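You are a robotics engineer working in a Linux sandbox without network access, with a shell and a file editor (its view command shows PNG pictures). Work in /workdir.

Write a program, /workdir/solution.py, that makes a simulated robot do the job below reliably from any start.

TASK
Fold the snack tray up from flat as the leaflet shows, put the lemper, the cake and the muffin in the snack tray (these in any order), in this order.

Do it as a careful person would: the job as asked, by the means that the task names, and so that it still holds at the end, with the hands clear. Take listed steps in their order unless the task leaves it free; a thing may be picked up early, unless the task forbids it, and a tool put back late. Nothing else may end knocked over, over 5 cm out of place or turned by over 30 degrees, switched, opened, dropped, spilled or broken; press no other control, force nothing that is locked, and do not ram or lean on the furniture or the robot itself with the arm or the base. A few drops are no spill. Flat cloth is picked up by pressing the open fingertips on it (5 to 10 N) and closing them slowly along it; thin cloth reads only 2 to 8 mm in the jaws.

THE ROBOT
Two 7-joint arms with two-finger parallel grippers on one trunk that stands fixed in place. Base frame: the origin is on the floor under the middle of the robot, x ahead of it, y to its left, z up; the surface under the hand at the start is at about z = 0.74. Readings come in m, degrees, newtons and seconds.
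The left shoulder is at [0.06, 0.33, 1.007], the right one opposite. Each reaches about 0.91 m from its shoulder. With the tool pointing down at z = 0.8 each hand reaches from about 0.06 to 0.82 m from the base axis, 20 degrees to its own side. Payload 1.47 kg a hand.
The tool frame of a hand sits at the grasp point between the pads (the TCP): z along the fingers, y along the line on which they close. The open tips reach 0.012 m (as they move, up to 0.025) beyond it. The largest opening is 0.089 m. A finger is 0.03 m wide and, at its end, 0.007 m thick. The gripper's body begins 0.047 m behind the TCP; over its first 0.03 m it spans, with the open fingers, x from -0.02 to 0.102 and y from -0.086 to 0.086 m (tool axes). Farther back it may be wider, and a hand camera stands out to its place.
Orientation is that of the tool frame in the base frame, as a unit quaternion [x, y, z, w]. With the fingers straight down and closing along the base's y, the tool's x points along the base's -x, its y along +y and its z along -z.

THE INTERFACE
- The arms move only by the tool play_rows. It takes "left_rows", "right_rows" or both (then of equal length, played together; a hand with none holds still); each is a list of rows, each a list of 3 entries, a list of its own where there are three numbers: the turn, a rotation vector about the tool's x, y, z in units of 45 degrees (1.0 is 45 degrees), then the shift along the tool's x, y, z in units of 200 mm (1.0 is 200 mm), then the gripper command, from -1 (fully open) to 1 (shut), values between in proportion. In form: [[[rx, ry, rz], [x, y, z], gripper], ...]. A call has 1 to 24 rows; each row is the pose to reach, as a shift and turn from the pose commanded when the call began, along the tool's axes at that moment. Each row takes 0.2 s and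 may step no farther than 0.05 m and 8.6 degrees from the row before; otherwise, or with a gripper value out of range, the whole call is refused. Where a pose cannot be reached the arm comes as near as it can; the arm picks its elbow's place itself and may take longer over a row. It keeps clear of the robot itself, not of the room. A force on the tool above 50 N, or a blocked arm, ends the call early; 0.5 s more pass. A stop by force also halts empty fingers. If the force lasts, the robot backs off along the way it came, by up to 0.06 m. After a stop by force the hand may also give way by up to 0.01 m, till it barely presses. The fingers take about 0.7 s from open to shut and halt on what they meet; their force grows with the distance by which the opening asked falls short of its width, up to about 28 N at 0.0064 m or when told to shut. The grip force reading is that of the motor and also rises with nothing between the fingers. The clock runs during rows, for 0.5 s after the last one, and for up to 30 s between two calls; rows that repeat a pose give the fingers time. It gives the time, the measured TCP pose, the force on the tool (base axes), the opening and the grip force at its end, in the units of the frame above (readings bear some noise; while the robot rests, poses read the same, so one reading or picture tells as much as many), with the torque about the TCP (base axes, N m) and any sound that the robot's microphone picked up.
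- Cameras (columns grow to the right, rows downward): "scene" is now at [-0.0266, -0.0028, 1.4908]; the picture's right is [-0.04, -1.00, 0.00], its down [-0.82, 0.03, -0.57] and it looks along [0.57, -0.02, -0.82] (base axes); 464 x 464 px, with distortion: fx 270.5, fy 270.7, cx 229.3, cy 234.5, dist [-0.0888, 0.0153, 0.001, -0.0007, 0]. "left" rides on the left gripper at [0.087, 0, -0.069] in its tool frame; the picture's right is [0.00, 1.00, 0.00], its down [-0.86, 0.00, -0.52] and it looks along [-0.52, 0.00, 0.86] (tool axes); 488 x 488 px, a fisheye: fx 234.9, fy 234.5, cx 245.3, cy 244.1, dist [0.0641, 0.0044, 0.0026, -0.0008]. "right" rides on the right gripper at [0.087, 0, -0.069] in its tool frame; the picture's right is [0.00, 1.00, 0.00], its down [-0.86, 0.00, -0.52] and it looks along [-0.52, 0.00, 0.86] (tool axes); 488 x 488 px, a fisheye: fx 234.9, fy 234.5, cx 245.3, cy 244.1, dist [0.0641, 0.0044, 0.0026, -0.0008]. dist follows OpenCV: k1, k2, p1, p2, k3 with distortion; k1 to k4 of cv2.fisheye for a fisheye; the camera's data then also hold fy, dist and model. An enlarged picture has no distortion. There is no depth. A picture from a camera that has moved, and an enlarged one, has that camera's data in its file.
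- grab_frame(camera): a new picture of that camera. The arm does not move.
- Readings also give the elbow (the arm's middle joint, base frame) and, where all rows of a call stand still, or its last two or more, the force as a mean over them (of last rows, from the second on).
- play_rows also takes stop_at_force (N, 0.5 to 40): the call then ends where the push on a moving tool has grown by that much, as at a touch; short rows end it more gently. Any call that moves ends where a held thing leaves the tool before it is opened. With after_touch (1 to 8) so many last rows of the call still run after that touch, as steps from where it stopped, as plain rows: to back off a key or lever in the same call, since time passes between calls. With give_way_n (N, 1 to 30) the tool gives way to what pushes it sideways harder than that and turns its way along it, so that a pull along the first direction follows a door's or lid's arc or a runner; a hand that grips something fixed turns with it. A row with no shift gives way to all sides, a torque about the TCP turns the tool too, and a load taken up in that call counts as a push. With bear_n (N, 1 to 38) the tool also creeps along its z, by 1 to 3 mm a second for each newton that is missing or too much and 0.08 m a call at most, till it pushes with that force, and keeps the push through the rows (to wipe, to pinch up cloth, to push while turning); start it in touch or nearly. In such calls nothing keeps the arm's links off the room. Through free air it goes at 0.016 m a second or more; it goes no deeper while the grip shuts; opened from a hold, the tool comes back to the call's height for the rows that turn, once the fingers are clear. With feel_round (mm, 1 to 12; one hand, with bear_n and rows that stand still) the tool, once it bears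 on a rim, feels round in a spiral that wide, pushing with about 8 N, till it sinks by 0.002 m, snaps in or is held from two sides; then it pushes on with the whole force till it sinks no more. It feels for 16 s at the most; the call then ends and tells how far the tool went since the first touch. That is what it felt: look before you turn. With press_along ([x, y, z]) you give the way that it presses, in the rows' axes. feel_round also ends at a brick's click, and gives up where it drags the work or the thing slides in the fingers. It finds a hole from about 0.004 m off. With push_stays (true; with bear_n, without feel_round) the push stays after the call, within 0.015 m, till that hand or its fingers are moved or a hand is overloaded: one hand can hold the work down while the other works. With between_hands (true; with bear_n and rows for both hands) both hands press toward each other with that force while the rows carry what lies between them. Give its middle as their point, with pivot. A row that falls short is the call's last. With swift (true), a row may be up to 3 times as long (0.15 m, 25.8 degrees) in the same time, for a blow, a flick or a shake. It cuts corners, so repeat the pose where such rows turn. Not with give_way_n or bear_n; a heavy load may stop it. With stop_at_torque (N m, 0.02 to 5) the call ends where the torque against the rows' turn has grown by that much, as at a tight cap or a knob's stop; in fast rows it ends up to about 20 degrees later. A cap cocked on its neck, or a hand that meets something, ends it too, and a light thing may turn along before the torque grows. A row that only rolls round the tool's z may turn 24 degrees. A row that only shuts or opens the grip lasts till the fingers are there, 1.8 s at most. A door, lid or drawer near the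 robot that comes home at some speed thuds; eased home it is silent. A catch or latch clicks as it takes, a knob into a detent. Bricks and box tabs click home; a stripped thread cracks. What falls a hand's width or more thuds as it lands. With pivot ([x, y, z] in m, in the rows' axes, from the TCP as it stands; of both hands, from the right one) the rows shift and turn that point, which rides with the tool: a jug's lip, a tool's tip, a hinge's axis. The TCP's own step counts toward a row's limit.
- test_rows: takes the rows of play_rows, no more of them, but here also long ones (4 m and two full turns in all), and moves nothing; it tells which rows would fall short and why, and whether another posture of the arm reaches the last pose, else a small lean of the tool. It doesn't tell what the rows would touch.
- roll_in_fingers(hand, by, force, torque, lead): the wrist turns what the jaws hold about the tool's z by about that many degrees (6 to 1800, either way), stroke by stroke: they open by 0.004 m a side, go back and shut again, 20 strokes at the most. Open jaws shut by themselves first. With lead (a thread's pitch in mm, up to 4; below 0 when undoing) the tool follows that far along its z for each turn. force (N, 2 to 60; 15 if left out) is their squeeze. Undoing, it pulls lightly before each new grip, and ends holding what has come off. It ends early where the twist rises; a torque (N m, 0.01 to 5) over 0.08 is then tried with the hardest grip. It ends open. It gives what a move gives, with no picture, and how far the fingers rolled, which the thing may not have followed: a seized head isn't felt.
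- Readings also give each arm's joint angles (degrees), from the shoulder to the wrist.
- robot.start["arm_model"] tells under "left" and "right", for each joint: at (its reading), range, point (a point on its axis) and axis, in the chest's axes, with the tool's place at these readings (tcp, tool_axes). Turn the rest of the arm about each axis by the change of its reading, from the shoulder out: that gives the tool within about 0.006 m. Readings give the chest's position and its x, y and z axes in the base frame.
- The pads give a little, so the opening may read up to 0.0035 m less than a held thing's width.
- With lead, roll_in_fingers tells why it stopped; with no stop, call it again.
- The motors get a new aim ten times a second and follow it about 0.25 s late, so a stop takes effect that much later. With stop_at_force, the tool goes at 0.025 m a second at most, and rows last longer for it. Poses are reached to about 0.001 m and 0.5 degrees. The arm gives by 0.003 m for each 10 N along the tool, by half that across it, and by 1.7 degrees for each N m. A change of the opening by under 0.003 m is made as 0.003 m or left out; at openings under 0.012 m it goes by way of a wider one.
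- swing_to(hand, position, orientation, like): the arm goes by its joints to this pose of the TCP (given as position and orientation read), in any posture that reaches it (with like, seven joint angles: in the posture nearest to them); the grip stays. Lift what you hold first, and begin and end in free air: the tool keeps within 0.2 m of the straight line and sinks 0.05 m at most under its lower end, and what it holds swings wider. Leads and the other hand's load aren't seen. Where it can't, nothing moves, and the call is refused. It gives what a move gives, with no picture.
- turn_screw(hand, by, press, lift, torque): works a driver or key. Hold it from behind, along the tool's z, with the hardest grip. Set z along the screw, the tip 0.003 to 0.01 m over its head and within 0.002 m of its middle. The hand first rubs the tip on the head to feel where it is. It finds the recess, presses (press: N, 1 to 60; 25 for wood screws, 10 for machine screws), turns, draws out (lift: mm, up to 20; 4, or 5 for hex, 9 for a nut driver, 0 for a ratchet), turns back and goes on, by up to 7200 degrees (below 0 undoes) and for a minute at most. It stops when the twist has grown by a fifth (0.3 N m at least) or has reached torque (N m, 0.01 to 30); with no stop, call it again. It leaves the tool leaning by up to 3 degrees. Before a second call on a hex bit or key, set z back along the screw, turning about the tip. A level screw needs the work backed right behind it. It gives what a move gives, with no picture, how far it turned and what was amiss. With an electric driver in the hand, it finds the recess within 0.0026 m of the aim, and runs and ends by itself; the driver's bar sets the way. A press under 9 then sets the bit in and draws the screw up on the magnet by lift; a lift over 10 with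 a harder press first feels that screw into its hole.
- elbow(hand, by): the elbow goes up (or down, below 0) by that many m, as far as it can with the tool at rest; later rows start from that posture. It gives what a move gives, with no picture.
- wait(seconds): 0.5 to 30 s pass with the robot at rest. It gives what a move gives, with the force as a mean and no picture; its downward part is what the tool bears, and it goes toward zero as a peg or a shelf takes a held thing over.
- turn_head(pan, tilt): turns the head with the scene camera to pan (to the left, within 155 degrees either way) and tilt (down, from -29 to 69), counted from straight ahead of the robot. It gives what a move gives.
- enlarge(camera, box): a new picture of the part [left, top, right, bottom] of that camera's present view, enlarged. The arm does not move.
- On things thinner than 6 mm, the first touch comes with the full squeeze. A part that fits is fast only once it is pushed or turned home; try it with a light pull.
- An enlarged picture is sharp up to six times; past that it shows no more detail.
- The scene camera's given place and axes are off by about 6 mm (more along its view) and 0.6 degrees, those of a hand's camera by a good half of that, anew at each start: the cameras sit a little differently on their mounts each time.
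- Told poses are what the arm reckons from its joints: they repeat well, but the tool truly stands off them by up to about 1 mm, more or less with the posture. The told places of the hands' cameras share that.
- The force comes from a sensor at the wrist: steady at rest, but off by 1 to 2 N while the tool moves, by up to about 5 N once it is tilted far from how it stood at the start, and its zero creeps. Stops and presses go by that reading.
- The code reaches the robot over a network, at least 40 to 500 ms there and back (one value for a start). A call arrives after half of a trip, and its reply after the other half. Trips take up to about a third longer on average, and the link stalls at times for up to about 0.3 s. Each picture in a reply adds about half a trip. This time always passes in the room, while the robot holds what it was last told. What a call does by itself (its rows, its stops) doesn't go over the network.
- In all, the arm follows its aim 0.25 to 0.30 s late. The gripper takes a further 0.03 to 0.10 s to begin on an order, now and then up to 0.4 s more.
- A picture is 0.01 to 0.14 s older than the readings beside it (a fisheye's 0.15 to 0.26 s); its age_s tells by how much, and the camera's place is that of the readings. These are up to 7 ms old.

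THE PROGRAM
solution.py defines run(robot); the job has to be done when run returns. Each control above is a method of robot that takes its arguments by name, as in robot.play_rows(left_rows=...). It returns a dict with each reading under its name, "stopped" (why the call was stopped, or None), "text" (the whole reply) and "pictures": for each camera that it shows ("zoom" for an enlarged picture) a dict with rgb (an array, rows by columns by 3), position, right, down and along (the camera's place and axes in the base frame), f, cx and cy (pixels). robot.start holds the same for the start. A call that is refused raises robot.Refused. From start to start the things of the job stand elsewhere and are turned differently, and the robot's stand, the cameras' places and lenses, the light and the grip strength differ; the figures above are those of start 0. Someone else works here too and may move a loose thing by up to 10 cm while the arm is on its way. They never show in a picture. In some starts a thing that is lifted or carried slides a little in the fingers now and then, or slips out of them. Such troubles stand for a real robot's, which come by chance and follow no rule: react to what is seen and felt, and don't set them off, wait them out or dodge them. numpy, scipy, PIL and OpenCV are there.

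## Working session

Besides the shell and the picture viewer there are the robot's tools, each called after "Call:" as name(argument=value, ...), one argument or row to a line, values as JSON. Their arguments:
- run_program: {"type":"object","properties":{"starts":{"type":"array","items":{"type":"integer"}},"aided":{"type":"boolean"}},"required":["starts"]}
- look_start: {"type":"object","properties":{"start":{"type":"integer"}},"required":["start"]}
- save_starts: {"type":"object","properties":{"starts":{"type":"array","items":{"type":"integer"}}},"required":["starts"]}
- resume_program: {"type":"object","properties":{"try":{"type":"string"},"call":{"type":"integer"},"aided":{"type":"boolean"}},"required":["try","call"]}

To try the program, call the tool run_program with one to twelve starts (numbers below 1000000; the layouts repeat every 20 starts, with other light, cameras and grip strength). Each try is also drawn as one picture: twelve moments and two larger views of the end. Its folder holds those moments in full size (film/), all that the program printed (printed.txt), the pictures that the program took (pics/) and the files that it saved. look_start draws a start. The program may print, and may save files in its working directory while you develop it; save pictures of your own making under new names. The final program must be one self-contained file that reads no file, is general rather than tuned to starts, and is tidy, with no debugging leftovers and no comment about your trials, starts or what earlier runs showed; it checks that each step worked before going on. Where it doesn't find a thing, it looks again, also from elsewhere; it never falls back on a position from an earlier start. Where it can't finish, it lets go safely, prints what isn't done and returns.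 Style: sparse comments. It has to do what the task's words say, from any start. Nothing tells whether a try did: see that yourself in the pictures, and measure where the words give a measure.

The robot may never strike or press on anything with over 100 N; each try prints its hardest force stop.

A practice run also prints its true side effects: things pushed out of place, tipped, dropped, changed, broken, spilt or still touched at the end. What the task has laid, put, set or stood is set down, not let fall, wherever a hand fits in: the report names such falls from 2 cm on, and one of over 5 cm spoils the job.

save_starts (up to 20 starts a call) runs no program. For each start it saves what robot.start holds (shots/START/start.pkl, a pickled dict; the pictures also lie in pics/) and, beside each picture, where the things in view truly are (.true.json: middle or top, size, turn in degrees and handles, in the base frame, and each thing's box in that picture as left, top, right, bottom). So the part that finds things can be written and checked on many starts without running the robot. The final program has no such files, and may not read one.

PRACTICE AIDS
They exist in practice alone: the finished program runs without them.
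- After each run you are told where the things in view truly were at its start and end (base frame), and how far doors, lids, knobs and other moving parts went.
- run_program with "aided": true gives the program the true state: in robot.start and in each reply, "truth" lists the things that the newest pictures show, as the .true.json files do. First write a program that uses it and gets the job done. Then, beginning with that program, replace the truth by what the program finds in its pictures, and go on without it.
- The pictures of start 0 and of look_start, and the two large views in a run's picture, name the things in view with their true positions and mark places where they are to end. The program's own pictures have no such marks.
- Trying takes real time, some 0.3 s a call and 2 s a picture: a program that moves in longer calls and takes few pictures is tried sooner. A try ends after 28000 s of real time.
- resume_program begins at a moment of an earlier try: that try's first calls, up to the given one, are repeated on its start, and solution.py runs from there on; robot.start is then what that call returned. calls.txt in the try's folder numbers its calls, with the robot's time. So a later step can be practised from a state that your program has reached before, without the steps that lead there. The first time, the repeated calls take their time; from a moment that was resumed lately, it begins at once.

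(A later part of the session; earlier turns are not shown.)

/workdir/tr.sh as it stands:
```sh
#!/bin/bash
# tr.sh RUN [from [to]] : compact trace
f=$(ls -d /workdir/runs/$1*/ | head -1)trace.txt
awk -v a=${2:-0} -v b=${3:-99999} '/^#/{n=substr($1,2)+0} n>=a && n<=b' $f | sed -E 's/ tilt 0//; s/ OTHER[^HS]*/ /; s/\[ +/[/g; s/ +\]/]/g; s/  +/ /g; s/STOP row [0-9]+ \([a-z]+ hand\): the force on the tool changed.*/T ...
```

```bash
cd /workdir && cat src/f_fold.py src/h_fill.py
```

```text
# ---------------------------------------------------------------- folding

class Hinge:
    """One hand at a crease. Points are (a, z): millimetres outward from the crease and above it."""

    def __init__(self, arms, hand, origin, out, camera):
        self.arms, self.hand, self.origin, self.out, self.camera = arms, hand, origin, out, camera
        self.sign = np.sign(upright(camera)[:, 1] @ out)

    def pose(self, point, lean, width, offset, across=0):
        """Puts the fingertips' point that lies `offset` outward from their middle at `point`."""
        R = leaning(upright(self.camera), self.out, lean)
        tip = self.origin + (self.out * point[0] + UP * point[1] + self.camera * across) * MM
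        return at_tip(tip - R[:, 1] * self.sign * offset * MM, R, width * MM)

    def outer_pad(self, point, lean, width):
        return self.pose(point, lean, width, width / 2)

    def inner_pad(self, point, lean, width, across):
        return self.pose(point, lean, width, -width / 2, across)

    def knuckle(self, point, lean, width=0, across=0):
        """The back of the inner finger's tip."""
        return self.pose(point, lean, width, -width / 2 - 7, across)

    def pad_at(self, side):
        """Where the outer (1) or the inner (-1) pad's tip is."""
        pose = self.arms.pose(self.hand)
        d = self.arms.tip(self.hand) + pose.R[:, 1] * self.sign * side * pose.width / 2 - self.origin
        return np.array([d @ self.out, d[2]]) / MM

    def lift_edge(self, start, width, force, turns):
        """Press on a flat panel's edge and carry it up round the crease, so that it stays ajar."""
        arms, hand, lean = self.arms, self.hand, 7
        arms.travel(hand, self.outer_pad((start, 13), lean, width))
        arms.land(hand, self.outer_pad((start, -1.5), lean, width))
        arms.move(hand, self.outer_pad((43, self.pad_at(1)[1] - 0.3), lean, width), step=0.0015)
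        arms.bear(hand, [arms.aim[hand]] * 4, min(force, 11), -self.out)
        sideways = np.cross(UP, self.out)
        for turn in turns:
            radius, angle = np.linalg.norm(self.pad_at(1)), bearing(self.pad_at(1))
            if not 40 < radius < 52:
                raise Trouble("the finger lost the card's edge")
            tilt = 2 if turn >= 8 and force > 10 else 0
            rows = [self.outer_pad(polar(radius, angle + turn * k), lean + tilt * k, width) for k in np.arange(1, 6) / 5]
            ease = (arms.aim[hand].p - rows[0].p) @ sideways + np.clip(arms.force(hand) @ sideways / 1200, -0.004, 0.004)
            a, z = polar(1, angle + turn * 0.6)
            arms.bear(hand, [shifted(pose, sideways * ease) for pose in rows], force, -self.out * a - UP * z)
            lean += tilt
        arms.move(hand, self.outer_pad(self.pad_at(1) + (16, 8), lean, width), self.outer_pad((61, 30), lean, width), step=0.004)
        arms.sync(hand)


class Hold:
    """One hand pressing the tray's floor to the table, braced against the push that is to come."""

    def __init__(self, tray, hand, point, camera, lean, force, brace, elbow_out=False):
        arms = self.arms = tray.arms
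        self.hand, self.force, self.brace, self.presses, self.shift = hand, force, brace, 0, np.zeros(3)
        arms.aside(OTHER[hand])
        pose = at_tip(tray.place(*point, CARD), leaning(upright(camera), tray.place.u * SIDE[hand], lean))
        if elbow_out:
            arms.turn_for(hand, pose, ELBOW_OUT)
        arms.travel(hand, shifted(pose, UP * (0.06 if tray.angles else 0.014)))
        arms.land(hand, shifted(pose, UP * 0.004))
        self.press()

    def press(self):
        arms, hand = self.arms, self.hand
        arms.hold = None
        while not arms.hold:
            self.presses, self.shift = self.presses + 1, np.zeros(3)
            if self.presses > 6:
                raise Trouble('the tray could not be held down')
            with suppress(Jolt):
                arms.sync(hand)
                arms.bear(hand, [arms.aim[hand]] * 6, self.force)
                for _ in range(2):
                    aim, by = arms.aim[hand], (arms.force(hand) - self.brace) * (1, 1, 0) / 1500
                    if np.linalg.norm(by) > MM:
                        arms.bear(hand, steps(aim, [shifted(aim, by)], 0.004) + [shifted(aim, by)] * 2, self.force)
                        self.shift += by
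                arms.hold = self

    def renew(self):
        """Press again if a jolt has taken the push off. True if so."""
        lapsed = self.arms.force(self.hand)[2] < self.force / 2 or 'passed its limit' in (self.arms.reading['stopped'] or '')
        if lapsed:
            self.press()
        return lapsed

    def release(self):
        """Take off the bracing together with the push, so that the tray stays put."""
        arms, hand = self.arms, self.hand
        arms.hold = None
        arms.move(hand, shifted(arms.aim[hand], UP * self.force / 1600 - self.shift), step=0.004)
        arms.rise(hand)


def confirm(moved):
    if moved > 0.012:
        raise Trouble('the tray was moved')


def wall_at(side, angle):
    ear = -41 if angle > 45 else 0
    return {('wall', side): angle, ('ear', 1, side): ear, ('ear', -1, side): ear}


def end_at(end, *angles):
    return dict(zip((('outer', end), ('top', end), ('inner', end)), angles))


# Radius, angle and lean of the finger that carries a wall over.
WALL_ARC = [(44, 12, 20), (43, 20, 20), (41, 30, 20), (39, 40, 20), *[(38, angle, 20) for angle in range(50, 111, 10)],
            (39, 120, 20), (40, 130, 16), (41, 140, 12), (42, 150, 8)]


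def fold_wall(tray, side):
    """Raise a long wall and bend it far over, so that it springs back to upright."""
    arms, hand = tray.arms, 'right' if side == NEAR else 'left'
    end, crease = SIDE[hand], ('wall', side)
    out = tray.place.v * side
    crowded = side == NEAR and tray.place.centre[1] > 0.265
    hold = Hold(tray, OTHER[hand], (-5 * end, -15 * side), -out, 27, 32, -out * 9.5, crowded)
    if crease in tray.angles:
        tray.look(hand, 60 * end, -10 * side, tray.place.u * end, shapes=[wall_at(side, a) for a in (0, 15, 30, 50, 70, 90)])
    confirm(tray.look(hand, 40 * end, 80 * side, tray.place.u * end, 0.035))
    place = tray.place

    def hinge_at(u):
        return Hinge(arms, hand, place(u * end, WALL_CREASE * side, CARD / 2), place.v * side, place.u * end)

    hinge = hinge_at(65)
    if not tray.angles.get(crease):
        tray.angles[crease] = 5
        hinge_at(15).lift_edge(54, 35, 16, (0, 4, 5, 5, 6, 8, 10, 12))
    else:
        arms.travel(hand, hinge.knuckle((60, 40), 20))
    arms.move(hand, *[hinge.knuckle((60, 40), 20)] * 2)
    arms.move(hand, hinge.knuckle((56, 9), 20), step=0.01)
    arms.move(hand, *[hinge.knuckle(polar(r, angle), lean) for r, angle, lean in WALL_ARC], step=0.007)
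    for force in (16, 24, 28):
        inward = hinge.out * np.clip(-33 - hinge.pad_at(1)[0], -4, 4) * MM
        arms.bear(hand, [shifted(arms.aim[hand], inward)] * 5, force)
    arms.move(hand, *[hinge.knuckle(polar(38, a), 10) for a in range(160, 79, -10)],
              hinge.knuckle((15, 37), 15), hinge.knuckle((20, 80), 15))
    tray.look(hand, 80 * end, 20 * side, place.u * end, shapes=[wall_at(side, a) for a in (90, 78, 60, 40, 15, 0)])
    arms.aside(hand)
    hold.release()
    if tray.angles[crease] < 78:
        raise Trouble('the wall does not stand')


EAR_PATH = [(42, -20), (48, -5), (48, 10), (35, 24), (16, 31), (2, 36), (-7, 34), (-15, 27), (-19, 23.5)]


def fold_ears(tray, hand):
    """Sweep both ears of one end inward with the shut fingers, far past square."""
    arms, end = tray.arms, SIDE[hand]
    out = tray.place.u * end
    hold = Hold(tray, OTHER[hand], (-45 * end, 0), -out, 22, 28, out * 3)
    confirm(tray.look(hand, 110 * end, 0, out))
    place = tray.place
    for side in (NEAR, FAR):
        def peg(outward, inward, z=12):
            tip = place((EAR_CREASE + outward) * end, (WALL_CREASE - inward) * side, z)
            return at_tip(tip, within_reach(hand, tip, upright(place.u * end)))

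        arms.travel(hand, peg(28, -58))
        arms.move(hand, *[peg(*point) for point in EAR_PATH], step=0.008)
        arms.move(hand, peg(2, 36), peg(16, 31), peg(36, 30), peg(36, 30, 70), step=0.015)
        tray.angles.update({('ear', end, side): 85, ('wall', side): 85})
    tray.look(hand, 110 * end, 0, out,
              shapes=[{('ear', end, NEAR): a, ('ear', end, FAR): b} for a in (85, 10, -41) for b in (85, 10, -41)])
    arms.aside(hand)
    hold.release()
    if min(tray.angles['ear', end, side] for side in (NEAR, FAR)) < 85:
        raise Trouble('an ear still stands out')


END_STATES = [(90, 90, 90), (0, 0, 0), (0, 8, 8), (10, 15, 12), (25, 25, 20), (35, 35, 35), (60, 50, 50)]


def roll_end(hinge):
    """Stand the end flap up, bend it over the ears and push its inner wall down. It ends between the fingers."""
    arms, hand = hinge.arms, hinge.hand
    arms.move(hand, hinge.knuckle(polar(116, 15), 20))
    arms.move(hand, hinge.knuckle(polar(108, 4), 20), step=0.01)
    free = arms.force(hand)
    arc = [(95, 5), (90, 10), (88, 16), (88, 24), (87, 32), (84, 40), (80, 48)] + [(76, a) for a in range(56, 105, 8)]
    arms.move(hand, *[hinge.knuckle(polar(*point), 20) for point in arc], step=0.013)
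    for point, *grip in (((-25, 74), 19, 28, 5), ((-32, 69), 17, 56, 15), ((-36, 62), 15, 56, 25), ((-37, 55), 15, 56, 31)):
        arms.move(hand, hinge.knuckle(point, *grip), step=0.004)
    if (arms.force(hand) - free)[2] < 1:
        raise Trouble('the end flap slipped off the finger')
    for way in ((((-30, 46), 14, 52), ((-29, 42), 10, 32)), (((-30, 30), 5, 32), ((-31, 20), 0, 33), ((-31, 5), 0, 33))):
        arms.move(hand, *[hinge.inner_pad(*point, 31) for point in way], step=0.004)


def close_on_wall(hinge):
    """Shut the fingers from the inside, rising a little so that the tabs clear the floor."""
    arms, hand = hinge.arms, hinge.hand
    if np.linalg.norm(arms.force(hand)) > 15:
        raise Trouble('the end flap jammed')
    arms.play({hand: [hinge.inner_pad((2 - width, 8.5 - width / 10), 0, width, 31) for width in (29, 25, 21, 17, 13, 13)]})
    arms.move(hand, *[hinge.inner_pad((-3.2, 7), 0, 0, 31)] * 2)
    if not 0.007 < arms.pose(hand).width < 0.0125:
        raise Trouble('the inner wall did not come upright')


def lock_end(hinge):
    """While one hand works the inner wall to and fro, the other presses the wall's top till both tabs click."""
    arms, hand, helper = hinge.arms, hinge.hand, OTHER[hinge.hand]
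    R = leaning(upright(-hinge.camera), -hinge.camera, 27)
    over = hinge.origin + hinge.out * ((arms.pose(hand).p - hinge.origin) @ hinge.out)
    pose = at_tip(over - hinge.camera * 0.047 + UP * 0.06 - R[:, 0] * 0.015, R)
    arms.travel(helper, shifted(pose, UP * 0.02 - hinge.out * 0.06 - hinge.camera * 0.01), CLEAR + 0.01)
    arms.move(helper, pose, step=0.015)

    def press(force):
        ease = np.clip(arms.force(helper) * (1, 1, 0) / 1300, -0.004, 0.004)
        arms.bear(helper, [shifted(arms.aim[helper], ease)] * 4, force)

    press(8)
    for force in (12, 20, 28, 35):
        for width in (0.013, 0):
            with suppress(Jolt):
                if arms.clicks < 2:
                    press(force)
                if arms.clicks < 2:
                    arms.grip(hand, width, 3)
    press(20)
    arms.grip(hand, 0.035, 3)
    arms.aside(hand)
    arms.aside(helper)


def fold_end(tray, hand):
    arms, end = tray.arms, SIDE[hand]
    out = tray.place.u * end
    hold = Hold(tray, OTHER[hand], (-45 * end, 0), -out, 8 if ('outer', -end) in tray.angles else 22, 28, -out * 4)
    states = [end_at(end, *angles) for angles in END_STATES]
    if ('outer', end) in tray.angles:
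        tray.look(hand, 110 * end, 0, -tray.place.v * end, 0.03, states)
    confirm(tray.look(hand, 160 * end, 0, -tray.place.v * end, 0.03))
    place = tray.place

    def hinge_at(u):
        return Hinge(arms, hand, place(u * end, 0, CARD / 2), place.u * end, -place.v * end)

    hinge, outer = hinge_at(END_CREASE), tray.angles.get(('outer', end), 0)
    if outer < 90:
        tray.angles.update(end_at(end, 10, 15, 12))
        if outer == 0:
            hinge_at(150).lift_edge(57, 30, 8, (5, 6, 8, 8, 8, 9, 9))
        else:
            arms.travel(hand, hinge.knuckle(polar(116, 15), 20))
        arms.clicks = 0
        roll_end(hinge)
    else:
        arms.travel(hand, hinge.inner_pad((-20, 60), 0, 33, 31))
        arms.land(hand, hinge.inner_pad((-20, CARD / 2), 0, 33, 31))
    close_on_wall(hinge)
    hold.release()
    tray.angles.update(end_at(end, 35, 35, 35))
    lock_end(hinge)
    tray.angles.update({crease: 89 for side in (NEAR, FAR) for crease in (('ear', end, side), ('wall', side))})
    tray.look(hand, 60 * end, 0, -place.v * end, 0.035, states)
    if tray.angles['outer', end] < 90 or arms.clicks < 2:
        raise Trouble('the tabs did not click home')
# ---------------------------------------------------------------- filling

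LOOKOUTS = [(0.5, -0.15), (0.38, -0.28), (0.6, -0.28), (0.5, 0.05), (0.33, -0.05), (0.48, -0.45)]
GRASP_HEIGHT = 5
Grasp = namedtuple('Grasp', 'cost place span slack')


def footprint(name):
    snack = SNACKS[name]
    if snack.length == snack.width:
        return ring(*[snack.width / 2] * 3, 0)
    return rim_of(snack.length / 2, snack.width / 2)


def rim_of(a, b):
    corners = np.array([(a, b, 0), (-a, b, 0), (-a, -b, 0), (a, -b, 0), (a, b, 0)])
    return np.vstack([np.linspace(p, q, int(np.linalg.norm(q - p) / 5), endpoint=False) for p, q in zip(corners, corners[1:])])


def clearance(places, half, points):
    """For each row of x, y, yaw: millimetres between a box with these half sizes and the points."""
    dx, dy = np.moveaxis(points[None, :, :2] - places[:, None, :2], -1, 0) / MM
    cos, sin = np.cos(np.radians(places[:, 2:])), np.sin(np.radians(places[:, 2:]))
    return np.maximum(np.abs(dx * cos + dy * sin) - half[0], np.abs(dy * cos - dx * sin) - half[1]).min(1, initial=50)


class Filler:
    """The right hand at work on the snacks. A grasp's heading is that of the hand camera."""

    def __init__(self, tray):
        self.tray, self.arms, self.seen, self.tried = tray, tray.arms, {}, {name: [] for name in SNACKS}

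    def look(self):
        """Note the snacks in the hand's view. Returns the view and the fresh sightings."""
        view = self.tray.view('right')
        fresh = {name: sight(self.tray, view, name) for name in SNACKS}
        for name, new in fresh.items():
            old = self.seen.get(name)
            if new and (old is None or new.match > min(old.match, 0.85) - 0.05
                        or 0.015 < np.linalg.norm(new.place.centre - old.place.centre) < 0.13):
                self.seen[name] = new
        return view, fresh

    def look_in_tray(self):
        tray = self.tray
        camera = min((tray.place.u, tray.place.v, -tray.place.u, -tray.place.v),
                     key=lambda way: self.turning(np.array([[*tray.place.centre[:2], bearing(way)]]))[0])
        self.arms.travel('right', shifted(tray.hover('right', 0, 0, camera, 140, 0.06), -camera * 0.04))
        self.seen = {name: seen for name, seen in self.seen.items() if not in_tray(tray, seen.place)}
        tray.measure(self.look()[0])

    def search(self):
        """Look from one place after another till all snacks have been seen."""
        for x, y in LOOKOUTS:
            if len(self.seen) < len(SNACKS):
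                self.arms.travel('right', twisted('right', np.array([x, y, TABLE + 0.2]), 0, 0.06))
                self.look()

    def waiting(self):
        return [name for name in SNACKS if name not in self.seen or not in_tray(self.tray, self.seen[name].place)]

    def others(self, name):
        return np.vstack([np.zeros((0, 3))] + [seen.place.points(footprint(other))
                                               for other, seen in self.seen.items() if other != name])

    def walls(self):
        return self.tray.place.points(np.vstack([rim_of(*INSIDE), rim_of(END_CREASE + 2, WALL_CREASE + 2)]))

    def finger_room(self, name, places, span):
        return np.minimum(clearance(places, (15, span / 2 + 12), self.others(name)),
                          clearance(places, (15, span / 2 + 18), self.walls()))

    def turning(self, places):
        """A cost for turning the wrist far, or near to its limit."""
        away = places[:, :2] - SHOULDER['right'][:2]
        twists = wrapped(places[:, 2] - bearing(away.T))
        return (twists / 125) ** 6 + np.abs(twists - twist('right', self.arms.aim['right'])) / 300

    def best_grasp(self, name):
        snack, place, grasps = SNACKS[name], self.seen[name].place, []
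        if snack.length == snack.width:
            ways = [(yaw, 0, snack.width, 0) for yaw in range(0, 360, 15)]
        else:
            ways = [(place.yaw + turn, along, snack.width, abs(along) / 20) for turn in (0, 180) for along in (0, -10, 10)]
            ways += [(place.yaw + turn, 0, snack.length, 2) for turn in (90, 270)]
        for yaw, along, span, cost in ways:
            xyw = np.array([[*place(along, 0)[:2], yaw]])
            room = self.finger_room(name, xyw, span)[0]
            cost += 4 * lack(room - 2, 10) + self.turning(xyw)[0]
            cost += sum(abs(wrapped(2 * (yaw - tried))) < 50 for tried in self.tried[name])
            grasps.append(Grasp(cost, Place(*xyw[0]), span, np.clip(room / 2 + 1, 3.5, 7)))
        return min(grasps, key=lambda grasp: grasp.cost)

    def pose(self, place, height, width, lean):
        """The hand with its fingertips `height` mm above the table; `lean` is a turn in the place's axes."""
        return at_tip(place(0, 0, height), upright(place.u) @ lean, width * MM)

    def pick(self, name):
        """Close the fingers lightly on a snack. Returns the grasp, the hand's lean and the snack's middle in the grasp."""
        arms, snack = self.arms, SNACKS[name]
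        for _ in range(5):
            grasp = self.best_grasp(name)
            R = upright(grasp.place.u)
            lean = R.T @ within_reach('right', grasp.place.centre, R)
            wide = grasp.span + 2 * grasp.slack
            over = RIM + 8 if clearance(grasp.place.xyw[None], (40, 60), self.walls())[0] < 0 else BOARD + TALLEST + 10
            arms.travel('right', self.pose(grasp.place, over, wide, lean), CLEAR - 0.02)
            if self.look()[1][name] is None:
                del self.seen[name]
                raise Trouble(f'the {name} is not where it was')
            again = self.best_grasp(name)
            if again.span == grasp.span and again.place.gap(grasp.place) < 0.03 and np.linalg.norm(
                    again.place.centre - grasp.place.centre) < 0.006:
                break
        grasp, seen = again, self.seen[name]
        self.tried[name].append(grasp.place.yaw)
        wide, height = grasp.span + 2 * grasp.slack, seen.floor + GRASP_HEIGHT
        arms.move('right', *[self.pose(grasp.place, over, wide, lean)] * 2)
        way = steps(arms.aim['right'], [self.pose(grasp.place, seen.floor + TALLEST + 3, wide, lean)], 0.003)
        way += steps(way[-1], [self.pose(grasp.place, seen.floor + TALLEST - 12, wide, lean)], 0.0012)
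        way += steps(way[-1], [self.pose(grasp.place, height, wide, lean)], 0.0025)
        if arms.play({'right': way}, stop_at_force=2):
            raise Trouble(f'a finger met something beside the {name}')
        between, middle = sight(self.tray, self.tray.view('right'), name, seen.floor), grasp.place.local(seen.place.centre)
        if between is None or (np.abs(grasp.place.local(between.place.centre) - middle) > (22, 9, 1)).any():
            raise Trouble(f'the {name} is not between the fingers')
        arms.move('right', *[self.pose(grasp.place, height, width, lean)
                             for width in [grasp.span + 3] * 2 + [grasp.span - snack.squeeze] * 4])
        return grasp, lean, middle[0]

    def hand_place(self):
        return Place(*self.arms.tip('right')[:2], bearing(self.arms.aim['right'].R[:, 0]))

    def holding(self, name, grasp, offset):
        """The hand's view if the snack is still between the fingers, else None."""
        view, hand = self.tray.view('right'), self.hand_place()
        place = Place(*hand(offset, 0)[:2], hand.yaw + 90 * (grasp.span != SNACKS[name].width))
        floor = (self.arms.tip('right')[2] - TABLE) / MM - GRASP_HEIGHT
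        return view if cover(view, name, place, floor) > 0.35 else None

    def best_spot(self, name, grasp, offset):
        """The hand's place for setting a snack down clear of the walls and of the other snacks."""
        snack, place = SNACKS[name], self.tray.place
        first = not any(other != 'muffin' and other not in self.waiting() for other in SNACKS)
        wish, crosswise = (-53, False) if name == 'muffin' else (-9, True) if first else (44, False)
        u, v, turn = np.stack(np.meshgrid(np.arange(-67, 68, 2), np.arange(-30, 31, 5), (0, 90, 180, 270))).reshape(3, -1)
        spots = np.c_[place.points(np.c_[u, v])[:, :2], place.yaw + turn]
        hands = np.c_[spread_out(spots, (-offset, 0))[:, 0], spots[:, 2]]
        half = (snack.length + snack.width - grasp.span) / 2, grasp.span / 2
        room = np.minimum(clearance(spots, half, np.vstack([self.others(name), self.walls()])),
                          self.finger_room(name, hands, grasp.span) - 2)
        cost = 8 * lack(room, 6) + np.hypot(u - wish, v) / 25 + self.turning(hands)
        cost += 1.5 * (((turn % 180 == 90) == (grasp.span == snack.width)) != crosswise)
        return Place(*hands[cost.argmin()])

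    def set_down(self, place, floor, grasp, lean):
        """Lower the held snack till it stands, and let go. False if it met something higher up."""
        arms, width = self.arms, self.arms.aim['right'].width / MM
        way = steps(arms.aim['right'], [self.pose(place, floor + GRASP_HEIGHT + 12, width, lean)], 0.002)
        way += steps(way[-1], [self.pose(place, floor + GRASP_HEIGHT - 2, width, lean)], 0.001)
        arms.play({'right': way}, stop_at_force=2)
        height = (arms.tip('right')[2] - TABLE) / MM
        if height > floor + GRASP_HEIGHT + 22:
            return False
        arms.move('right', *[self.pose(place, height, grasp.span + 7, lean)] * 4)
        arms.move('right', self.pose(place, RIM + 10, grasp.span + 7, lean), step=0.008)
        return True

    def transfer(self, name):
        arms, tray = self.arms, self.tray
        grasp, lean, offset = self.pick(name)
        floor, width = self.seen.pop(name).floor, arms.aim['right'].width / MM

        def carry(place):
            arms.move('right', self.pose(place, RIM + GRASP_HEIGHT + 16, width, lean), step=0.012)

        try:
            arms.move('right', self.pose(grasp.place, floor + GRASP_HEIGHT + 10, width, lean), step=0.003)
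            carry(grasp.place)
            for _ in range(3):
                if self.holding(name, grasp, offset) is None:
                    raise Trouble(f'the {name} slipped out of the fingers')
                carry(self.best_spot(name, grasp, offset))
                view = self.holding(name, grasp, offset)
                if view:
                    tray.measure(view)
                    spot = self.best_spot(name, grasp, offset)
                    carry(spot)
                    if self.set_down(spot, CARD, grasp, lean):
                        self.tried[name].clear()
                        return
                    carry(spot)
            raise Trouble(f'the {name} found no room in the tray')
        except Trouble:
            if self.holding(name, grasp, offset):
                carry(self.hand_place())
                carry(grasp.place)
                self.set_down(grasp.place, floor, grasp, lean)
            raise

    def fill(self):
        """Bring the snacks over one by one, the one that is easiest to grasp first."""
        self.arms.aside('left')
        self.look_in_tray()
        for _ in range(10):
            self.search()
            found = [name for name in self.waiting() if name in self.seen]
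            if not found:
                break
            try:
                self.transfer(min(found, key=lambda name: self.best_grasp(name).cost + 0.7 * found.index(name)))
            except Trouble as trouble:
                print(f'Trying again: {trouble}.')
                self.arms.back_off()
                self.seen.clear()
            self.look_in_tray()
        if self.waiting():
            raise Trouble('not in the tray: ' + ', '.join(self.waiting()))
```

```bash
cd /workdir && cat src/e_tray.py src/g_snack.py src/c_room.py; ls runs/065_start35 runs/065_start32; cat trs.sh
```

```text
# ---------------------------------------------------------------- finding and shifting the tray

def slack_of(angles):
    """The folded creases, each with how far its angle may be off."""
    return {crease: 4.0 if angle > 80 else 12.0 for crease, angle in angles.items() if angle}


class Tray:
    """What is known of the tray: its place, the angles of its creases and the room round it."""

    def __init__(self, arms):
        self.arms, self.angles, self.mounts, self.room = arms, {}, {}, None
        self.place = Place(0.5, 0.15, 90)

    def view(self, camera):
        return View(self.arms.picture(camera), self.mounts.get(camera))

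    def settle(self, place):
        self.place, self.arms.middle = place, place.centre[1]

    def survey(self):
        """With the hands out of the way, find the tray and the free table in the head's picture."""
        arms = self.arms
        for hand in HANDS:
            spot = np.array([0.36, 0.52 * SIDE[hand], 1.02])
            if arms.aim[hand].p[2] < 0.95:
                arms.aside(hand)
                arms.move(hand, twisted(hand, spot, twist(hand, arms.aim[hand]), arms.aim[hand].width))
            arms.swing(hand, twisted(hand, spot, -60 * SIDE[hand], 0))
        for pan, tilt in ((0, 55), (20, 55), (-20, 55), (0, 45), (0, 65)):
            arms.call('turn_head', pan=pan, tilt=tilt)
            view = self.view('scene')
            place, score = search_tray(view, Place(0.5, 0.15, 90), self.angles, (0.25, 0.35), range(-90, 90, 5))
            place, _, agreement = fit_tray([view], place, self.angles, {})
            if score > 1.0 and agreement > 0.5:
                break
        else:
            raise Trouble('the tray was not found')
        self.room = Room(view, place, self.angles)
        self.settle(place)
        if self.look('left', 0, 0, -place.u) > 0.04:
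            raise Trouble('the tray was moved')
        self.room.shift = (self.place.centre - place.centre)[:2]

    def measure(self, *views):
        """Refine the place from the hands' views. Returns how far it changed."""
        before = self.place
        place, _, agreement = fit_tray(views, before, self.angles, slack_of(self.angles))
        if agreement < 0.7:
            guess = search_tray(views[0], before, self.angles, 0.13, range(-40, 41, 4))[0]
            other, _, better = fit_tray(views, guess, self.angles, slack_of(self.angles))
            if better > agreement + 0.05:
                place, agreement = other, better
        if agreement < 0.45:
            raise Trouble('the tray does not look as it should')
        self.settle(place)
        return place.gap(before)

    def hover(self, hand, u, v, camera, height=130, width=0.0):
        point = self.place(u, v, height)
        return Pose(point, within_reach(hand, point, upright(camera)), width)

    def look(self, hand, u, v, camera, width=0.0, shapes=()):
        """Measure the tray from above a point of it. Of the given states of some creases, take on the one seen."""
        self.arms.travel(hand, self.hover(hand, u, v, camera, width=width))
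        view = self.view(hand)
        if shapes:
            shapes = [{**self.angles, **shape} for shape in shapes]
            place, _, agreement = fit_tray([view], self.place, shapes[0], slack_of(shapes[0]))
            self.angles = best_shape(view, place if agreement > 0.7 else self.place, shapes)
        return self.measure(view)

    def calibrate(self):
        """Learn how the hand cameras sit from views of the flat blank from several sides."""
        arms, place, pictures = self.arms, self.place, []
        for hand in HANDS:
            arms.aside(hand)
        for hand, cameras in (('right', (place.u, -place.v, -place.u)), ('left', (-place.u, -place.v, place.u))):
            for camera, height in zip(cameras, (150, 190, 130)):
                pose = shifted(self.hover(hand, 30 * SIDE[hand], 0, camera, height), -camera * 0.02)
                arms.move(hand, pose)
                pictures.append((hand, self.view(hand).pic))
            arms.aside(hand)
        place, mounts, agreement = fit_mounts(pictures, place)
        if agreement < 0.7:
            raise Trouble('the views of the blank do not agree')
        self.mounts.update(mounts)
        self.settle(place)


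def notch_pose(place, hand, side, gap, height):
    """A hand's fingers in the notch between an ear and the end flap of the flat blank."""
    tip = place(SIDE[hand] * (163 + gap), SIDE[hand] * side * (70 + gap), height)
    R = upright(-place.u * SIDE[hand])
    return at_tip(tip, within_reach(hand, tip, R) if height > 60 else R, 0.014)


def cage_route(tray, goal):
    """The diagonal of the blank that the hands reach best, the route, and the hands' margin."""
    def route(side):
        grips = [(hand, (SIDE[hand] * 175, SIDE[hand] * side * 82)) for hand in HANDS]
        return side, *tray.room.route(tray.place, goal, BLANK, grips)

    return max(route(1), route(-1), key=lambda plan: plan[2])


def drag_blank(tray, goal):
    """Draw the blank toward the goal under the left hand's fingertips."""
    arms, place = tray.arms, tray.place
    pose = at_tip(place(0, 0, CARD), upright(-place.u), 0.06)
    arms.travel('left', shifted(pose, UP * 0.014))
    arms.land('left', pose)
    way = goal.centre - place.centre
    end = shifted(arms.aim['left'], unit(way) * min(np.linalg.norm(way), 0.07))
    arms.bear('left', [arms.aim['left']] * 3 + steps(arms.aim['left'], [end], 0.01), 6)
    tray.settle(Place(*(place.centre + (end.p - pose.p) * 0.7)[:2], place.yaw))
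    tray.look('left', 0, 0, -place.u)


def shift_blank(tray):
    """Slide the flat blank to a place with room for folding, caged by both hands in opposite notches."""
    arms = tray.arms
    goal = tray.room.better_place(tray.place, WHOLE_BLANK)
    if goal is None:
        return
    for _ in range(2):
        if cage_route(tray, goal)[2] < 0:
            drag_blank(tray, goal)
    side = cage_route(tray, goal)[0]
    for hand in HANDS:
        arms.travel(hand, notch_pose(tray.place, hand, side, 12, 90))
    if tray.measure(*map(tray.view, HANDS)) > 0.02:
        raise Trouble('the blank was moved')
    for hand in HANDS:
        arms.move(hand, notch_pose(tray.place, hand, side, 12, 40), notch_pose(tray.place, hand, side, 12, 14), step=0.02)
        arms.land(hand, notch_pose(tray.place, hand, side, 12, 0))
    way = [(tray.place, 8), (tray.place, 4)] + [(place, 1) for place in cage_route(tray, goal)[1]] + [(goal, 8)] * 2
    arms.play({hand: [notch_pose(place, hand, side, gap, (arms.tip(hand)[2] - TABLE) / MM) for place, gap in way]
               for hand in HANDS}, bear_n=3)
    arms.play({hand: steps(arms.aim[hand], [notch_pose(goal, hand, side, 8, 90)]) for hand in HANDS})
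    tray.settle(goal)
    tray.measure(*map(tray.view, HANDS))


def slide_tray(tray, needs):
    """Take the tray by its finished right end and slide it to a place that suits the next work."""
    arms = tray.arms
    if tray.room.better_place(tray.place, needs) is None:
        return
    tray.survey()
    goal = tray.room.better_place(tray.place, needs)
    if goal is None:
        return

    def grip(place, height, width):
        tip = place(-95, 0, height)
        return at_tip(tip, within_reach('right', tip, upright(place.v)), width)

    arms.aside('left')
    arms.travel('right', grip(tray.place, 70, 0.035))
    if tray.measure(tray.view('right')) > 0.012 or arms.move(
            'right', grip(tray.place, 65, 0.035), grip(tray.place, 28, 0.035), step=0.005, stop_at_force=3):
        raise Trouble("the hand did not get round the tray's end")
    arms.move('right', *[grip(tray.place, 28, width) for width in (0.022, 0.012, 0.006, 0.006)])
    length = 100 if ('outer', 1) in tray.angles else 200
    outline = area([(-100, -58), (-100, 58), (length, 58), (length, -58)])
    route = tray.room.route(tray.place, goal, outline, [('right', (-95, 0))])[0]
    arms.play({'right': [grip(place, 28, 0.006) for place in route[1::2] + [goal] * 2]})
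    arms.move('right', *[grip(goal, 28, 0.035)] * 3)
    tray.settle(goal)
    tray.look('right', -40, 0, goal.v, 0.035)
# ---------------------------------------------------------------- finding the snacks

def ring(a, b, corner, z):
    """A level outline with half sizes a and b and round corners."""
    ways = np.array([polar(1, deg) for deg in np.arange(7.5, 360, 15)])
    return np.c_[np.sign(ways) * (a - corner, b - corner) + ways * corner, np.full(len(ways), z)]


def is_pink(blue, green, light):
    return (green < -0.16) & (blue < -0.3) & (light > -1.6)


def is_yellow(blue, green, light):
    return (blue < -0.68) & (green > 0.03) & (light > -1.3)


def is_leaf_or_band(blue, green, light):
    return (green > 0.04) & (light < -0.7) & (blue > -0.68) & (blue < 0.1) | (blue > 0.25)


# Millimetres. `shape` outlines the part that has the colours, which show gaps of up to twice `seam`.
Snack = namedtuple('Snack', 'length width squeeze colours seam shape')
SNACKS = {
    'cake': Snack(60, 30, 2.5, is_pink, 0, ring(30, 15, 1, 32)),
    'lemper': Snack(60, 38, 2.5, is_leaf_or_band, 4,
                    np.vstack([ring(26, 12, 4, 34), ring(30, 19, 6, 24), ring(30, 19, 6, 10), ring(26, 12, 4, 0)])),
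    'muffin': Snack(44, 44, 4.0, is_yellow, 1,
                    np.vstack([ring(8, 8, 8, 36), ring(17, 17, 17, 32), ring(22, 22, 22, 24), ring(20, 20, 20, 20)])),
}
BOARD, TALLEST, RIM = 9, 36, 51
INSIDE = np.array([90.5, 55.0])
WAYS = np.array([polar(1, deg) for deg in range(0, 360, 15)]).T
Sighting = namedtuple('Sighting', 'place floor match')


def patches(view, snack, grid, level):
    """The outlines of the patches that have a snack's colours and about its size, and lie wholly in view."""
    colour = view.sample(grid.xy, level)
    mask = snack.colours(*colour).astype(np.uint8)
    border = cv2.dilate((colour[2] < -4).astype(np.uint8), disc(4))
    for change, radius in ((cv2.MORPH_OPEN, 1), (cv2.MORPH_CLOSE, snack.seam), (cv2.MORPH_OPEN, 3)):
        mask = cv2.morphologyEx(mask, change, disc(radius))
    contours = cv2.findContours(mask, cv2.RETR_EXTERNAL, cv2.CHAIN_APPROX_NONE)[0]
    cells = [(c[:, 0, 1], c[:, 0, 0]) for c in contours if 400 < cv2.contourArea(c) < 7000]
    return [grid.xy[c] for c in cells if not border[c].any()]


def fit_snack(view, snack, patch, level, floor):
    """Where a snack that stands `floor` mm above the table would cover a patch, and how well."""
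    middle = patch.mean(0)

    def place(x):
        return Place(*middle + x[:2] * MM, x[2])

    def outline(x):
        return view.cast(place(x).points(snack.shape + UP * floor), level)

    def misfit(x):
        return robust(((outline(x) @ WAYS).max(0) - (patch @ WAYS).max(0)) / MM - 0.5)

    shift = (middle - outline(np.zeros(3)).mean(0)) / MM
    x = min((np.r_[shift, yaw] for yaw in range(0, 180, 15)), key=lambda x: (misfit(x)**2).sum())
    x = least_squares(misfit, x, max_nfev=20).x
    grid = Grid(middle, 0.08, MM)
    model, seen = grid.paint([outline(x)]), grid.paint([patch])
    return Sighting(place(x), floor, (model & seen).sum() / (model | seen).sum())


def cover(view, name, place, floor):
    """The share of a snack's expected outline that shows its colours."""
    snack, level, grid = SNACKS[name], TABLE + (floor + 24) * MM, Grid(place.centre, 0.08, MM)
    inside = grid.paint([view.cast(place.points(snack.shape + UP * floor), level)]) > 0
    return snack.colours(*view.sample(grid.xy, level))[inside].mean()


def in_tray(tray, place):
    return (np.abs(tray.place.local(place.centre)[:2]) < INSIDE).all()


def sight(tray, view, name, floor=None):
    """The best sighting of a snack in a view, or None. If not given, its floor is the board, the table or the tray."""
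    snack, level = SNACKS[name], TABLE + ((floor or BOARD) + 24) * MM
    found = [(fit_snack(view, snack, patch, level, floor or BOARD), patch)
             for patch in patches(view, snack, Grid(view.position, 0.33, MM), level)]
    best, patch = max(found, key=lambda pair: pair[0].match, default=(None, None))
    if best is None or best.match < 0.55:
        return None
    if floor is None:
        around = best.place.points(ring(snack.length / 2 + 5, snack.width / 2 + 5, 15, 0))
        if in_tray(tray, best.place):
            return fit_snack(view, snack, patch, level, CARD)
        if is_table(*view.sample(around[None, :, :2])).mean() > 0.45:
            return fit_snack(view, snack, patch, level, 0)
    return best
# ---------------------------------------------------------------- room to work

def area(corners):
    """Points on the border of a shape and inside it."""
    corners = np.array(corners, float)
    sides = zip(corners, np.roll(corners, -1, 0))
    rim = np.vstack([np.linspace(a, b, int(np.linalg.norm(b - a) / 20) + 1, endpoint=False) for a, b in sides])
    return np.vstack([rim, rim[::2] * 0.7, rim[::4] * 0.35])


class Needs:
    """What a stage of the work asks of the tray's place: bare table, and points that the hands have to reach."""

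    def __init__(self, bare, reaches):
        self.bare, self.reaches = area(bare), reaches


BLANK = area([(u * end, v * end) for end in (1, -1)
                for u, v in ((202, 54), (150, 57), (150, 90), (124, 105), (-124, 105), (-150, 90), (-150, 57), (-202, 54))])
WHOLE_BLANK = Needs(
    [(-250, 20), (-205, 60), (-150, 110), (-40, 128), (10, 128), (150, 110), (205, 60), (245, 0), (245, -100),
     (150, -135), (110, -175), (20, -175), (-20, -140), (-150, -135), (-205, -60), (-250, -20)],
    [('left', (122, 115), 0.21, 0.7), ('left', (-95, -145), 0.3, 0.7),
     ('right', (-122, -115), 0.3, 0.75), ('right', (0, 0), 0.45, 0.74)])
LAST_END = Needs(
    [(-125, 75), (235, 75), (290, 30), (290, -100), (60, -115), (-125, -90)],
    [('left', (98, 0), 0.3, 0.7), ('right', (95, 145), 0.3, 0.71), ('right', (55, 0), 0.3, 0.72)])
FILLING = Needs([(-105, 65), (105, 65), (105, -80), (-105, -80)], [('right', (55, 0), 0.3, 0.72)])


def spread_out(places, local):
    """Tray points (mm) on the table for each row of x, y, yaw."""
    cos, sin = np.cos(np.radians(places[:, 2:])), np.sin(np.radians(places[:, 2:]))
    u, v = np.array(local, float).reshape(-1, 2).T * MM
    return np.dstack([places[:, :1] + cos * u - sin * v, places[:, 1:2] + sin * u + cos * v])


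def lack(margin, wanted):
    """A cost that sets in below the wanted margin and is 1 where none is left."""
    return (np.maximum(wanted - margin, 0) / wanted) ** 2


class Room:
    """How far each spot of the table is from its edge and from other things."""

    def __init__(self, view, place, angles):
        self.grid = Grid((0.5, 0.1), (0.45, 0.65), 3 * MM)
        bare = is_table(*view.sample(self.grid.xy)).astype(np.uint8)
        bare |= cv2.dilate(self.grid.paint(outlines(view, place, angles)), disc(4))
        bare = cv2.morphologyEx(bare, cv2.MORPH_CLOSE, disc(1))
        labels = cv2.connectedComponents(bare)[1]
        bare = (labels == self.grid.read(labels, place.centre)).astype(np.uint8)
        top = self.grid.paint([self.grid.xy[bare > 0]])
        self.to_edge = self.distances(top)
        self.to_things = self.distances(bare | (1 - cv2.erode(top, disc(5))))
        self.shift = np.zeros(2)

    def distances(self, mask):
        inside, outside = (cv2.distanceTransform(m, cv2.DIST_L2, 5) for m in (mask, 1 - mask))
        return (inside - outside) * self.grid.cell

    def margin(self, distances, places, local):
        return self.grid.read(distances, spread_out(places, local) - self.shift).min(1)

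    def reach_margin(self, places, hand, point, least, most):
        far = np.linalg.norm(spread_out(places, point)[:, 0] - SHOULDER[hand][:2], axis=1)
        return np.minimum(far - least, most - far)

    def hand_margin(self, places, hand, point):
        return np.min([self.reach_margin(places, hand, point, 0.26, 0.71), self.margin(self.to_edge, places, point) - 0.015,
                       self.margin(self.to_things, places, point) - 0.035], 0)

    def cost(self, places, needs):
        """Under 0.3 is roomy, over 1 is cramped. One heading keeps the right wrist clear of both its limits."""
        best_heading = bearing((places[:, :2] - SHOULDER['right'][:2]).T) + 43
        cost = lack(self.margin(self.to_things, places, needs.bare), 0.025) + ((places[:, 2] - best_heading) / 20) ** 2
        cost += lack(self.margin(self.to_edge, places, needs.bare), 0.015)
        return cost + sum(lack(self.reach_margin(places, *reach), 0.06) for reach in needs.reaches)

    def better_place(self, place, needs):
        """A place that suits the work clearly better than the present one, or None."""
        ranges = np.arange(0.34, 0.6, 0.008), np.arange(-0.05, 0.37, 0.008), np.arange(75, 115, 3)
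        places = np.vstack([place.xyw, np.stack(np.meshgrid(*ranges), -1).reshape(-1, 3)])
        cost = self.cost(places, needs) + np.linalg.norm(places[:, :2] - place.xyw[:2], axis=1)
        return Place(*places[cost.argmin()]) if cost[0] > cost.min() + 0.15 else None

    def route(self, start, goal, outline, grips):
        """Places from start to goal, bowed away from other things, and the least margin of the hands.

        grips lists each hand with its point on the tray."""
        t = np.linspace(0, 1, int(start.gap(goal) / 0.004) + 8)[:, None]
        best = (np.inf,)
        for dx in np.arange(-4, 5) * 0.015:
            for dy in np.arange(-4, 5) * 0.015:
                places = start.xyw + (goal.xyw - start.xyw) * t + np.sin(np.pi * t) * (dx, dy, 0)
                margin = np.min([self.hand_margin(places, *grip) for grip in grips], 0)
                cost = (lack(self.margin(self.to_things, places, outline), 0.03) + lack(margin, 0.04)).mean()
                best = min(best, (13 * cost + np.hypot(dx, dy), dx, dy, margin.min(), places), key=lambda b: b[0])
        return [Place(*p) for p in best[4]], best[3]


runs/065_start32:
calls.txt
film
film.png
fit_006.jpg
fit_009.jpg
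fit_017.jpg
fit_029.jpg
fit_060.jpg
fit_087.jpg
fit_100.jpg
fit_103.jpg
fit_115.jpg
fit_118.jpg
fit_129.jpg
fit_144.jpg
fit_167.jpg
fit_181.jpg
fit_190.jpg
fit_202.jpg
fit_211.jpg
fit_223.jpg
fit_268.jpg
fit_278.jpg
fit_322.jpg
fit_330.jpg
fit_333.jpg
fit_339.jpg
fit_348.jpg
fit_353.jpg
fit_373.jpg
fit_383.jpg
fit_399.jpg
fit_409.jpg
fit_425.jpg
fit_435.jpg
hold_369.jpg
hold_373.jpg
hold_395.jpg
hold_399.jpg
hold_421.jpg
hold_425.jpg
pics
printed.txt
see_356.jpg
see_359.jpg
see_363.jpg
see_383.jpg
see_386.jpg
see_390.jpg
see_409.jpg
see_412.jpg
see_416.jpg
see_435.jpg
solution.py
trace.txt

runs/065_start35:
calls.txt
film
film.png
fit_006.jpg
fit_009.jpg
fit_015.jpg
fit_026.jpg
fit_057.jpg
fit_080.jpg
fit_095.jpg
fit_118.jpg
fit_132.jpg
fit_141.jpg
fit_154.jpg
fit_163.jpg
fit_176.jpg
fit_220.jpg
fit_228.jpg
fit_231.jpg
fit_237.jpg
fit_246.jpg
fit_258.jpg
fit_302.jpg
fit_307.jpg
fit_326.jpg
fit_336.jpg
fit_350.jpg
fit_370.jpg
fit_380.jpg
fit_398.jpg
fit_408.jpg
hold_322.jpg
hold_326.jpg
hold_367.jpg
hold_370.jpg
hold_394.jpg
hold_398.jpg
pics
printed.txt
see_307.jpg
see_310.jpg
see_313.jpg
see_317.jpg
see_336.jpg
see_339.jpg
see_343.jpg
see_350.jpg
see_355.jpg
see_358.jpg
see_362.jpg
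see_380.jpg
see_385.jpg
see_389.jpg
see_408.jpg
solution.py
trace.txt
#!/bin/bash
./tr.sh "$@" | sed -E 's/ q\[[^]]*\]//; s/\| \[[^]]*\]/|/'
```

```bash
cd /workdir && grep -n "PRINT" runs/065_start32/trace.txt runs/065_start35/trace.txt; ./trs.sh 065_start35 336 352 | cut -c1-220; echo; ./trs.sh 065_start32 62 104 | cut -c1-220
```

```text
runs/065_start32/trace.txt:76:  PRINT Trouble with the near wall: the wall does not stand.
runs/065_start32/trace.txt:414:  PRINT The tray is folded and the snacks are in it.
runs/065_start35/trace.txt:319:  PRINT Trying again: the lemper is not between the fingers.
runs/065_start35/trace.txt:384:  PRINT The tray is folded and the snacks are in it.
#337 628.6 work.fill._fill.fill.transfer.pick.travel R [484.9 -248.4 57.5] w51.5 F[-0.4,-0.1,0.2] | 
 SIGHT @339 lem f9 m0.93 [0.4842 -0.2491 -3.7806]
 SIGHT @339 muf f9 m0.96 [0.4897 -0.0975 127.4997]
#340 631.1 work.fill._fill.fill.transfer.pick R [483.6 -248.4 54.] w51.5 F[0.0,0.2,0.1] | 
#341 636.6 work.fill._fill.fill.transfer.pick R [484.4 -248.5 13.6] w51.5 F[0.0,0.2,0.0] | 
 SIGHT @343 lem f9 m0.68 [0.5079 -0.2508 -0.0194] inhand [23.5 0.6]
 PRINT Trying again: the lemper is not between the fingers.
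#345 640.3 work.fill._fill.fill.back_off.aside.rise R [484. -248.8 28.5] w51.5 F[-0.6,0.6,-0.2] | 
#346 641.3 work.fill._fill.fill.back_off.aside.rise R [484.2 -248.5 88.9] w51.5 F[-0.6,0.2,-0.2] | 
#347 643.0 work.fill._fill.fill.back_off.aside R [379. -102.5 147.6] w51.5 F[-0.8,0.4,0.2] | 
#348 645.2 work.fill._fill.fill.look_in_tray.travel R [382.5 163.5 118.9] w59.7 F[-0.5,0.2,0.0] | 
 SIGHT @350 cak f3 m0.94 [0.4213 0.1583 5.992]
 FIT @350 [0.4234 0.1677 95.8204] agree 1.00 moved 0.2 seen W 91/91 L 89/89 91/89/90 R 89/89 90/89/90 | 
#351 648.8 work.fill._fill.fill.search.travel.turn_for.aside R [378.5 -102.1 149.] w59.7 F[-0.6,0.2,0.3] | 
#352 650.7 work.fill._fill.fill.search.travel.turn_for.swing R [379.8 -102. 149.2] w59.7 F[-0.7,0.6,0.3] | 

#62 119.5 work.wall.lift_edge.land.lower R [334.4 161.6 3.4] w34.8 F[0.6,0.5,0.3] | TOUCH
#63 122.0 work.wall.lift_edge R [342.2 162.6 3.4] w36.0 F[-5.1,-2.5,2.6] | 
#64 123.5 work.wall.lift_edge.bear R [342.6 162.5 3.4] w36.8 F[-10.1,-5.0,4.7] | 
#65 125.9 work.wall.lift_edge.bear R [343.4 162.8 3.6] w38.0 F[-15.4,-3.2,5.6] | 
#66 127.7 work.wall.lift_edge.bear R [343.4 162.8 3.9] w38.0 F[-15.6,-0.1,0.0] | 
#67 129.4 work.wall.lift_edge.bear R [343.8 162.8 6.9] w38.0 F[-15.5,-2.4,-0.7] | 
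#68 131.2 work.wall.lift_edge.bear R [344.2 162.9 10.7] w38.0 F[-16.2,-2.7,-0.9] | 
#69 133.0 work.wall.lift_edge.bear R [345.5 162.9 15.6] w38.0 F[-16.7,-0.7,-1.1] | 
#70 134.8 work.wall.lift_edge.bear R [347.4 163. 22.1] w38.0 F[-16.7,-5.4,1.1] | 
#71 136.6 work.wall.lift_edge.bear R [352.6 163.8 32.4] w38.0 F[-16.4,-2.3,4.7] | 
#72 138.4 work.wall.lift_edge.bear R [361.3 164.8 43.2] w37.6 F[-13.4,-3.4,9.0] | 
#73 141.4 work.wall.lift_edge R [337.3 158.8 32.1] w34.8 F[1.0,-0.3,0.1] | 
#74 142.8 work.wall R [312.1 108.3 39.] w0.0 F[1.0,-0.1,0.0] | 
#75 144.3 work.wall R [316.5 109.1 7.8] w0.0 F[0.1,0.2,0.5] | 
#76 147.2 work.wall R [348. 112. 30.7] w0.0 F[-0.2,-0.9,-1.9] | STOP row 11 (left hand): the force on the tool passed its limit at 50
#77 149.7 work.wall.renew.press.bear L [441.8 199.1 2.7] w1.6 F[-6.5,3.5,31.1] | 
#78 151.5 work.wall.renew.press.bear L [441.6 199.2 2.8] w1.2 F[7.6,0.3,33.1] | 
#79 152.9 work.wall.renew.press.bear L [441.7 199.2 2.8] w1.2 F[8.9,1.5,32.5] | 
#80 155.9 work.wall R [406.1 123.2 23.5] w0.0 F[0.3,1.1,0.0] | 
#81 157.7 work.wall.bear R [410.7 124.1 3.3] w0.0 F[-4.1,-6.1,15.2] | 
#82 159.5 work.wall.bear R [410.9 124.5 3.2] w0.0 F[-6.4,-9.2,24.3] | 
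#83 161.2 work.wall.bear R [410.9 124.5 3.1] w0.0 F[-6.8,-11.0,29.4] | 
#84 164.4 work.wall R [349.6 112.4 63.8] w0.0 F[0.2,0.3,0.1] | 
#85 165.8 work.wall.look.travel R [414.8 107.4 89.5] w0.0 F[0.3,0.8,0.3] | 
 FIT @87 [0.4319 0.1909 100.5169] agree 0.54 moved 11.9 seen W 90/0 L -54/0 0/0/0 R -50/0 0/0/0 | 
 SHAPE @87 [-2796,-1684,-319,-161,-189,0]
 FIT @87 [0.4315 0.191 100.621] agree 0.64 moved 11.7 seen W 0/0 L 0/0 0/0/0 R 0/0 0/0/0 | 
 FIT @87 [0.4315 0.191 100.6214] agree 0.63 moved 3.1 seen W 0/0 L 0/0 0/0/0 R 0/0 0/0/0 | 
#88 170.5 work.wall.aside R [380.6 -78.6 146.5] w0.0 F[0.3,0.3,0.4] | 
#89 172.5 work.wall.release L [439.9 197.6 5.7] w0.0 F[0.7,0.2,2.2] | 
#90 173.9 work.wall.release.rise L [440.1 197.7 20.9] w0.0 F[0.9,0.2,1.3] | 
#91 175.1 work.wall.release.rise L [439.3 197.3 88.3] w0.0 F[1.0,0.5,1.1] | 
 PRINT Trouble with the near wall: the wall does not stand.
#93 178.5 work.back_off.aside L [379.8 461.6 144.7] w0.0 F[0.4,-0.3,-0.3] | 
#94 180.3 work.prepare.survey L [360.1 520.9 255.6] w0.0 F[0.2,-0.1,-0.1] | 
#95 182.6 work.prepare.survey.swing L [360.3 519.9 255.9] w0.0 F[0.3,0.2,0.0] | 
#96 185.9 work.prepare.survey R [360.7 -520.2 259.1] w0.0 F[0.7,0.5,0.6] | 
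#97 191.8 work.prepare.survey.swing R [360. -520.3 256.2] w0.0 F[0.4,0.2,0.0] | 
#98 193.0 work.prepare.survey | 
 FIT @100 [0.4365 0.2014 100.6424] agree 0.99 moved 1.6 seen W 0/0 L 0/0 0/0/0 R 0/0 0/0/0 | 
#101 198.5 work.prepare.survey.look.travel L [435.9 202.4 105.4] w0.0 F[0.1,0.0,0.3] | 
 FIT @103 [0.4305 0.192 100.4644] agree 0.60 moved 11.4 seen W 0/0 L 0/0 0/0/0 R 0/0 0/0/0 | 
 FIT @103 [0.4305 0.1919 100.4631] agree 0.60 moved 4.4 seen W 0/0 L 0/0 0/0/0 R 0/0 0/0/0 | 
#104 204.4 work.wall.__init__.aside R [379.3 -78.2 147.2] w0.0 F[0.4,0.2,0.0] | 
```

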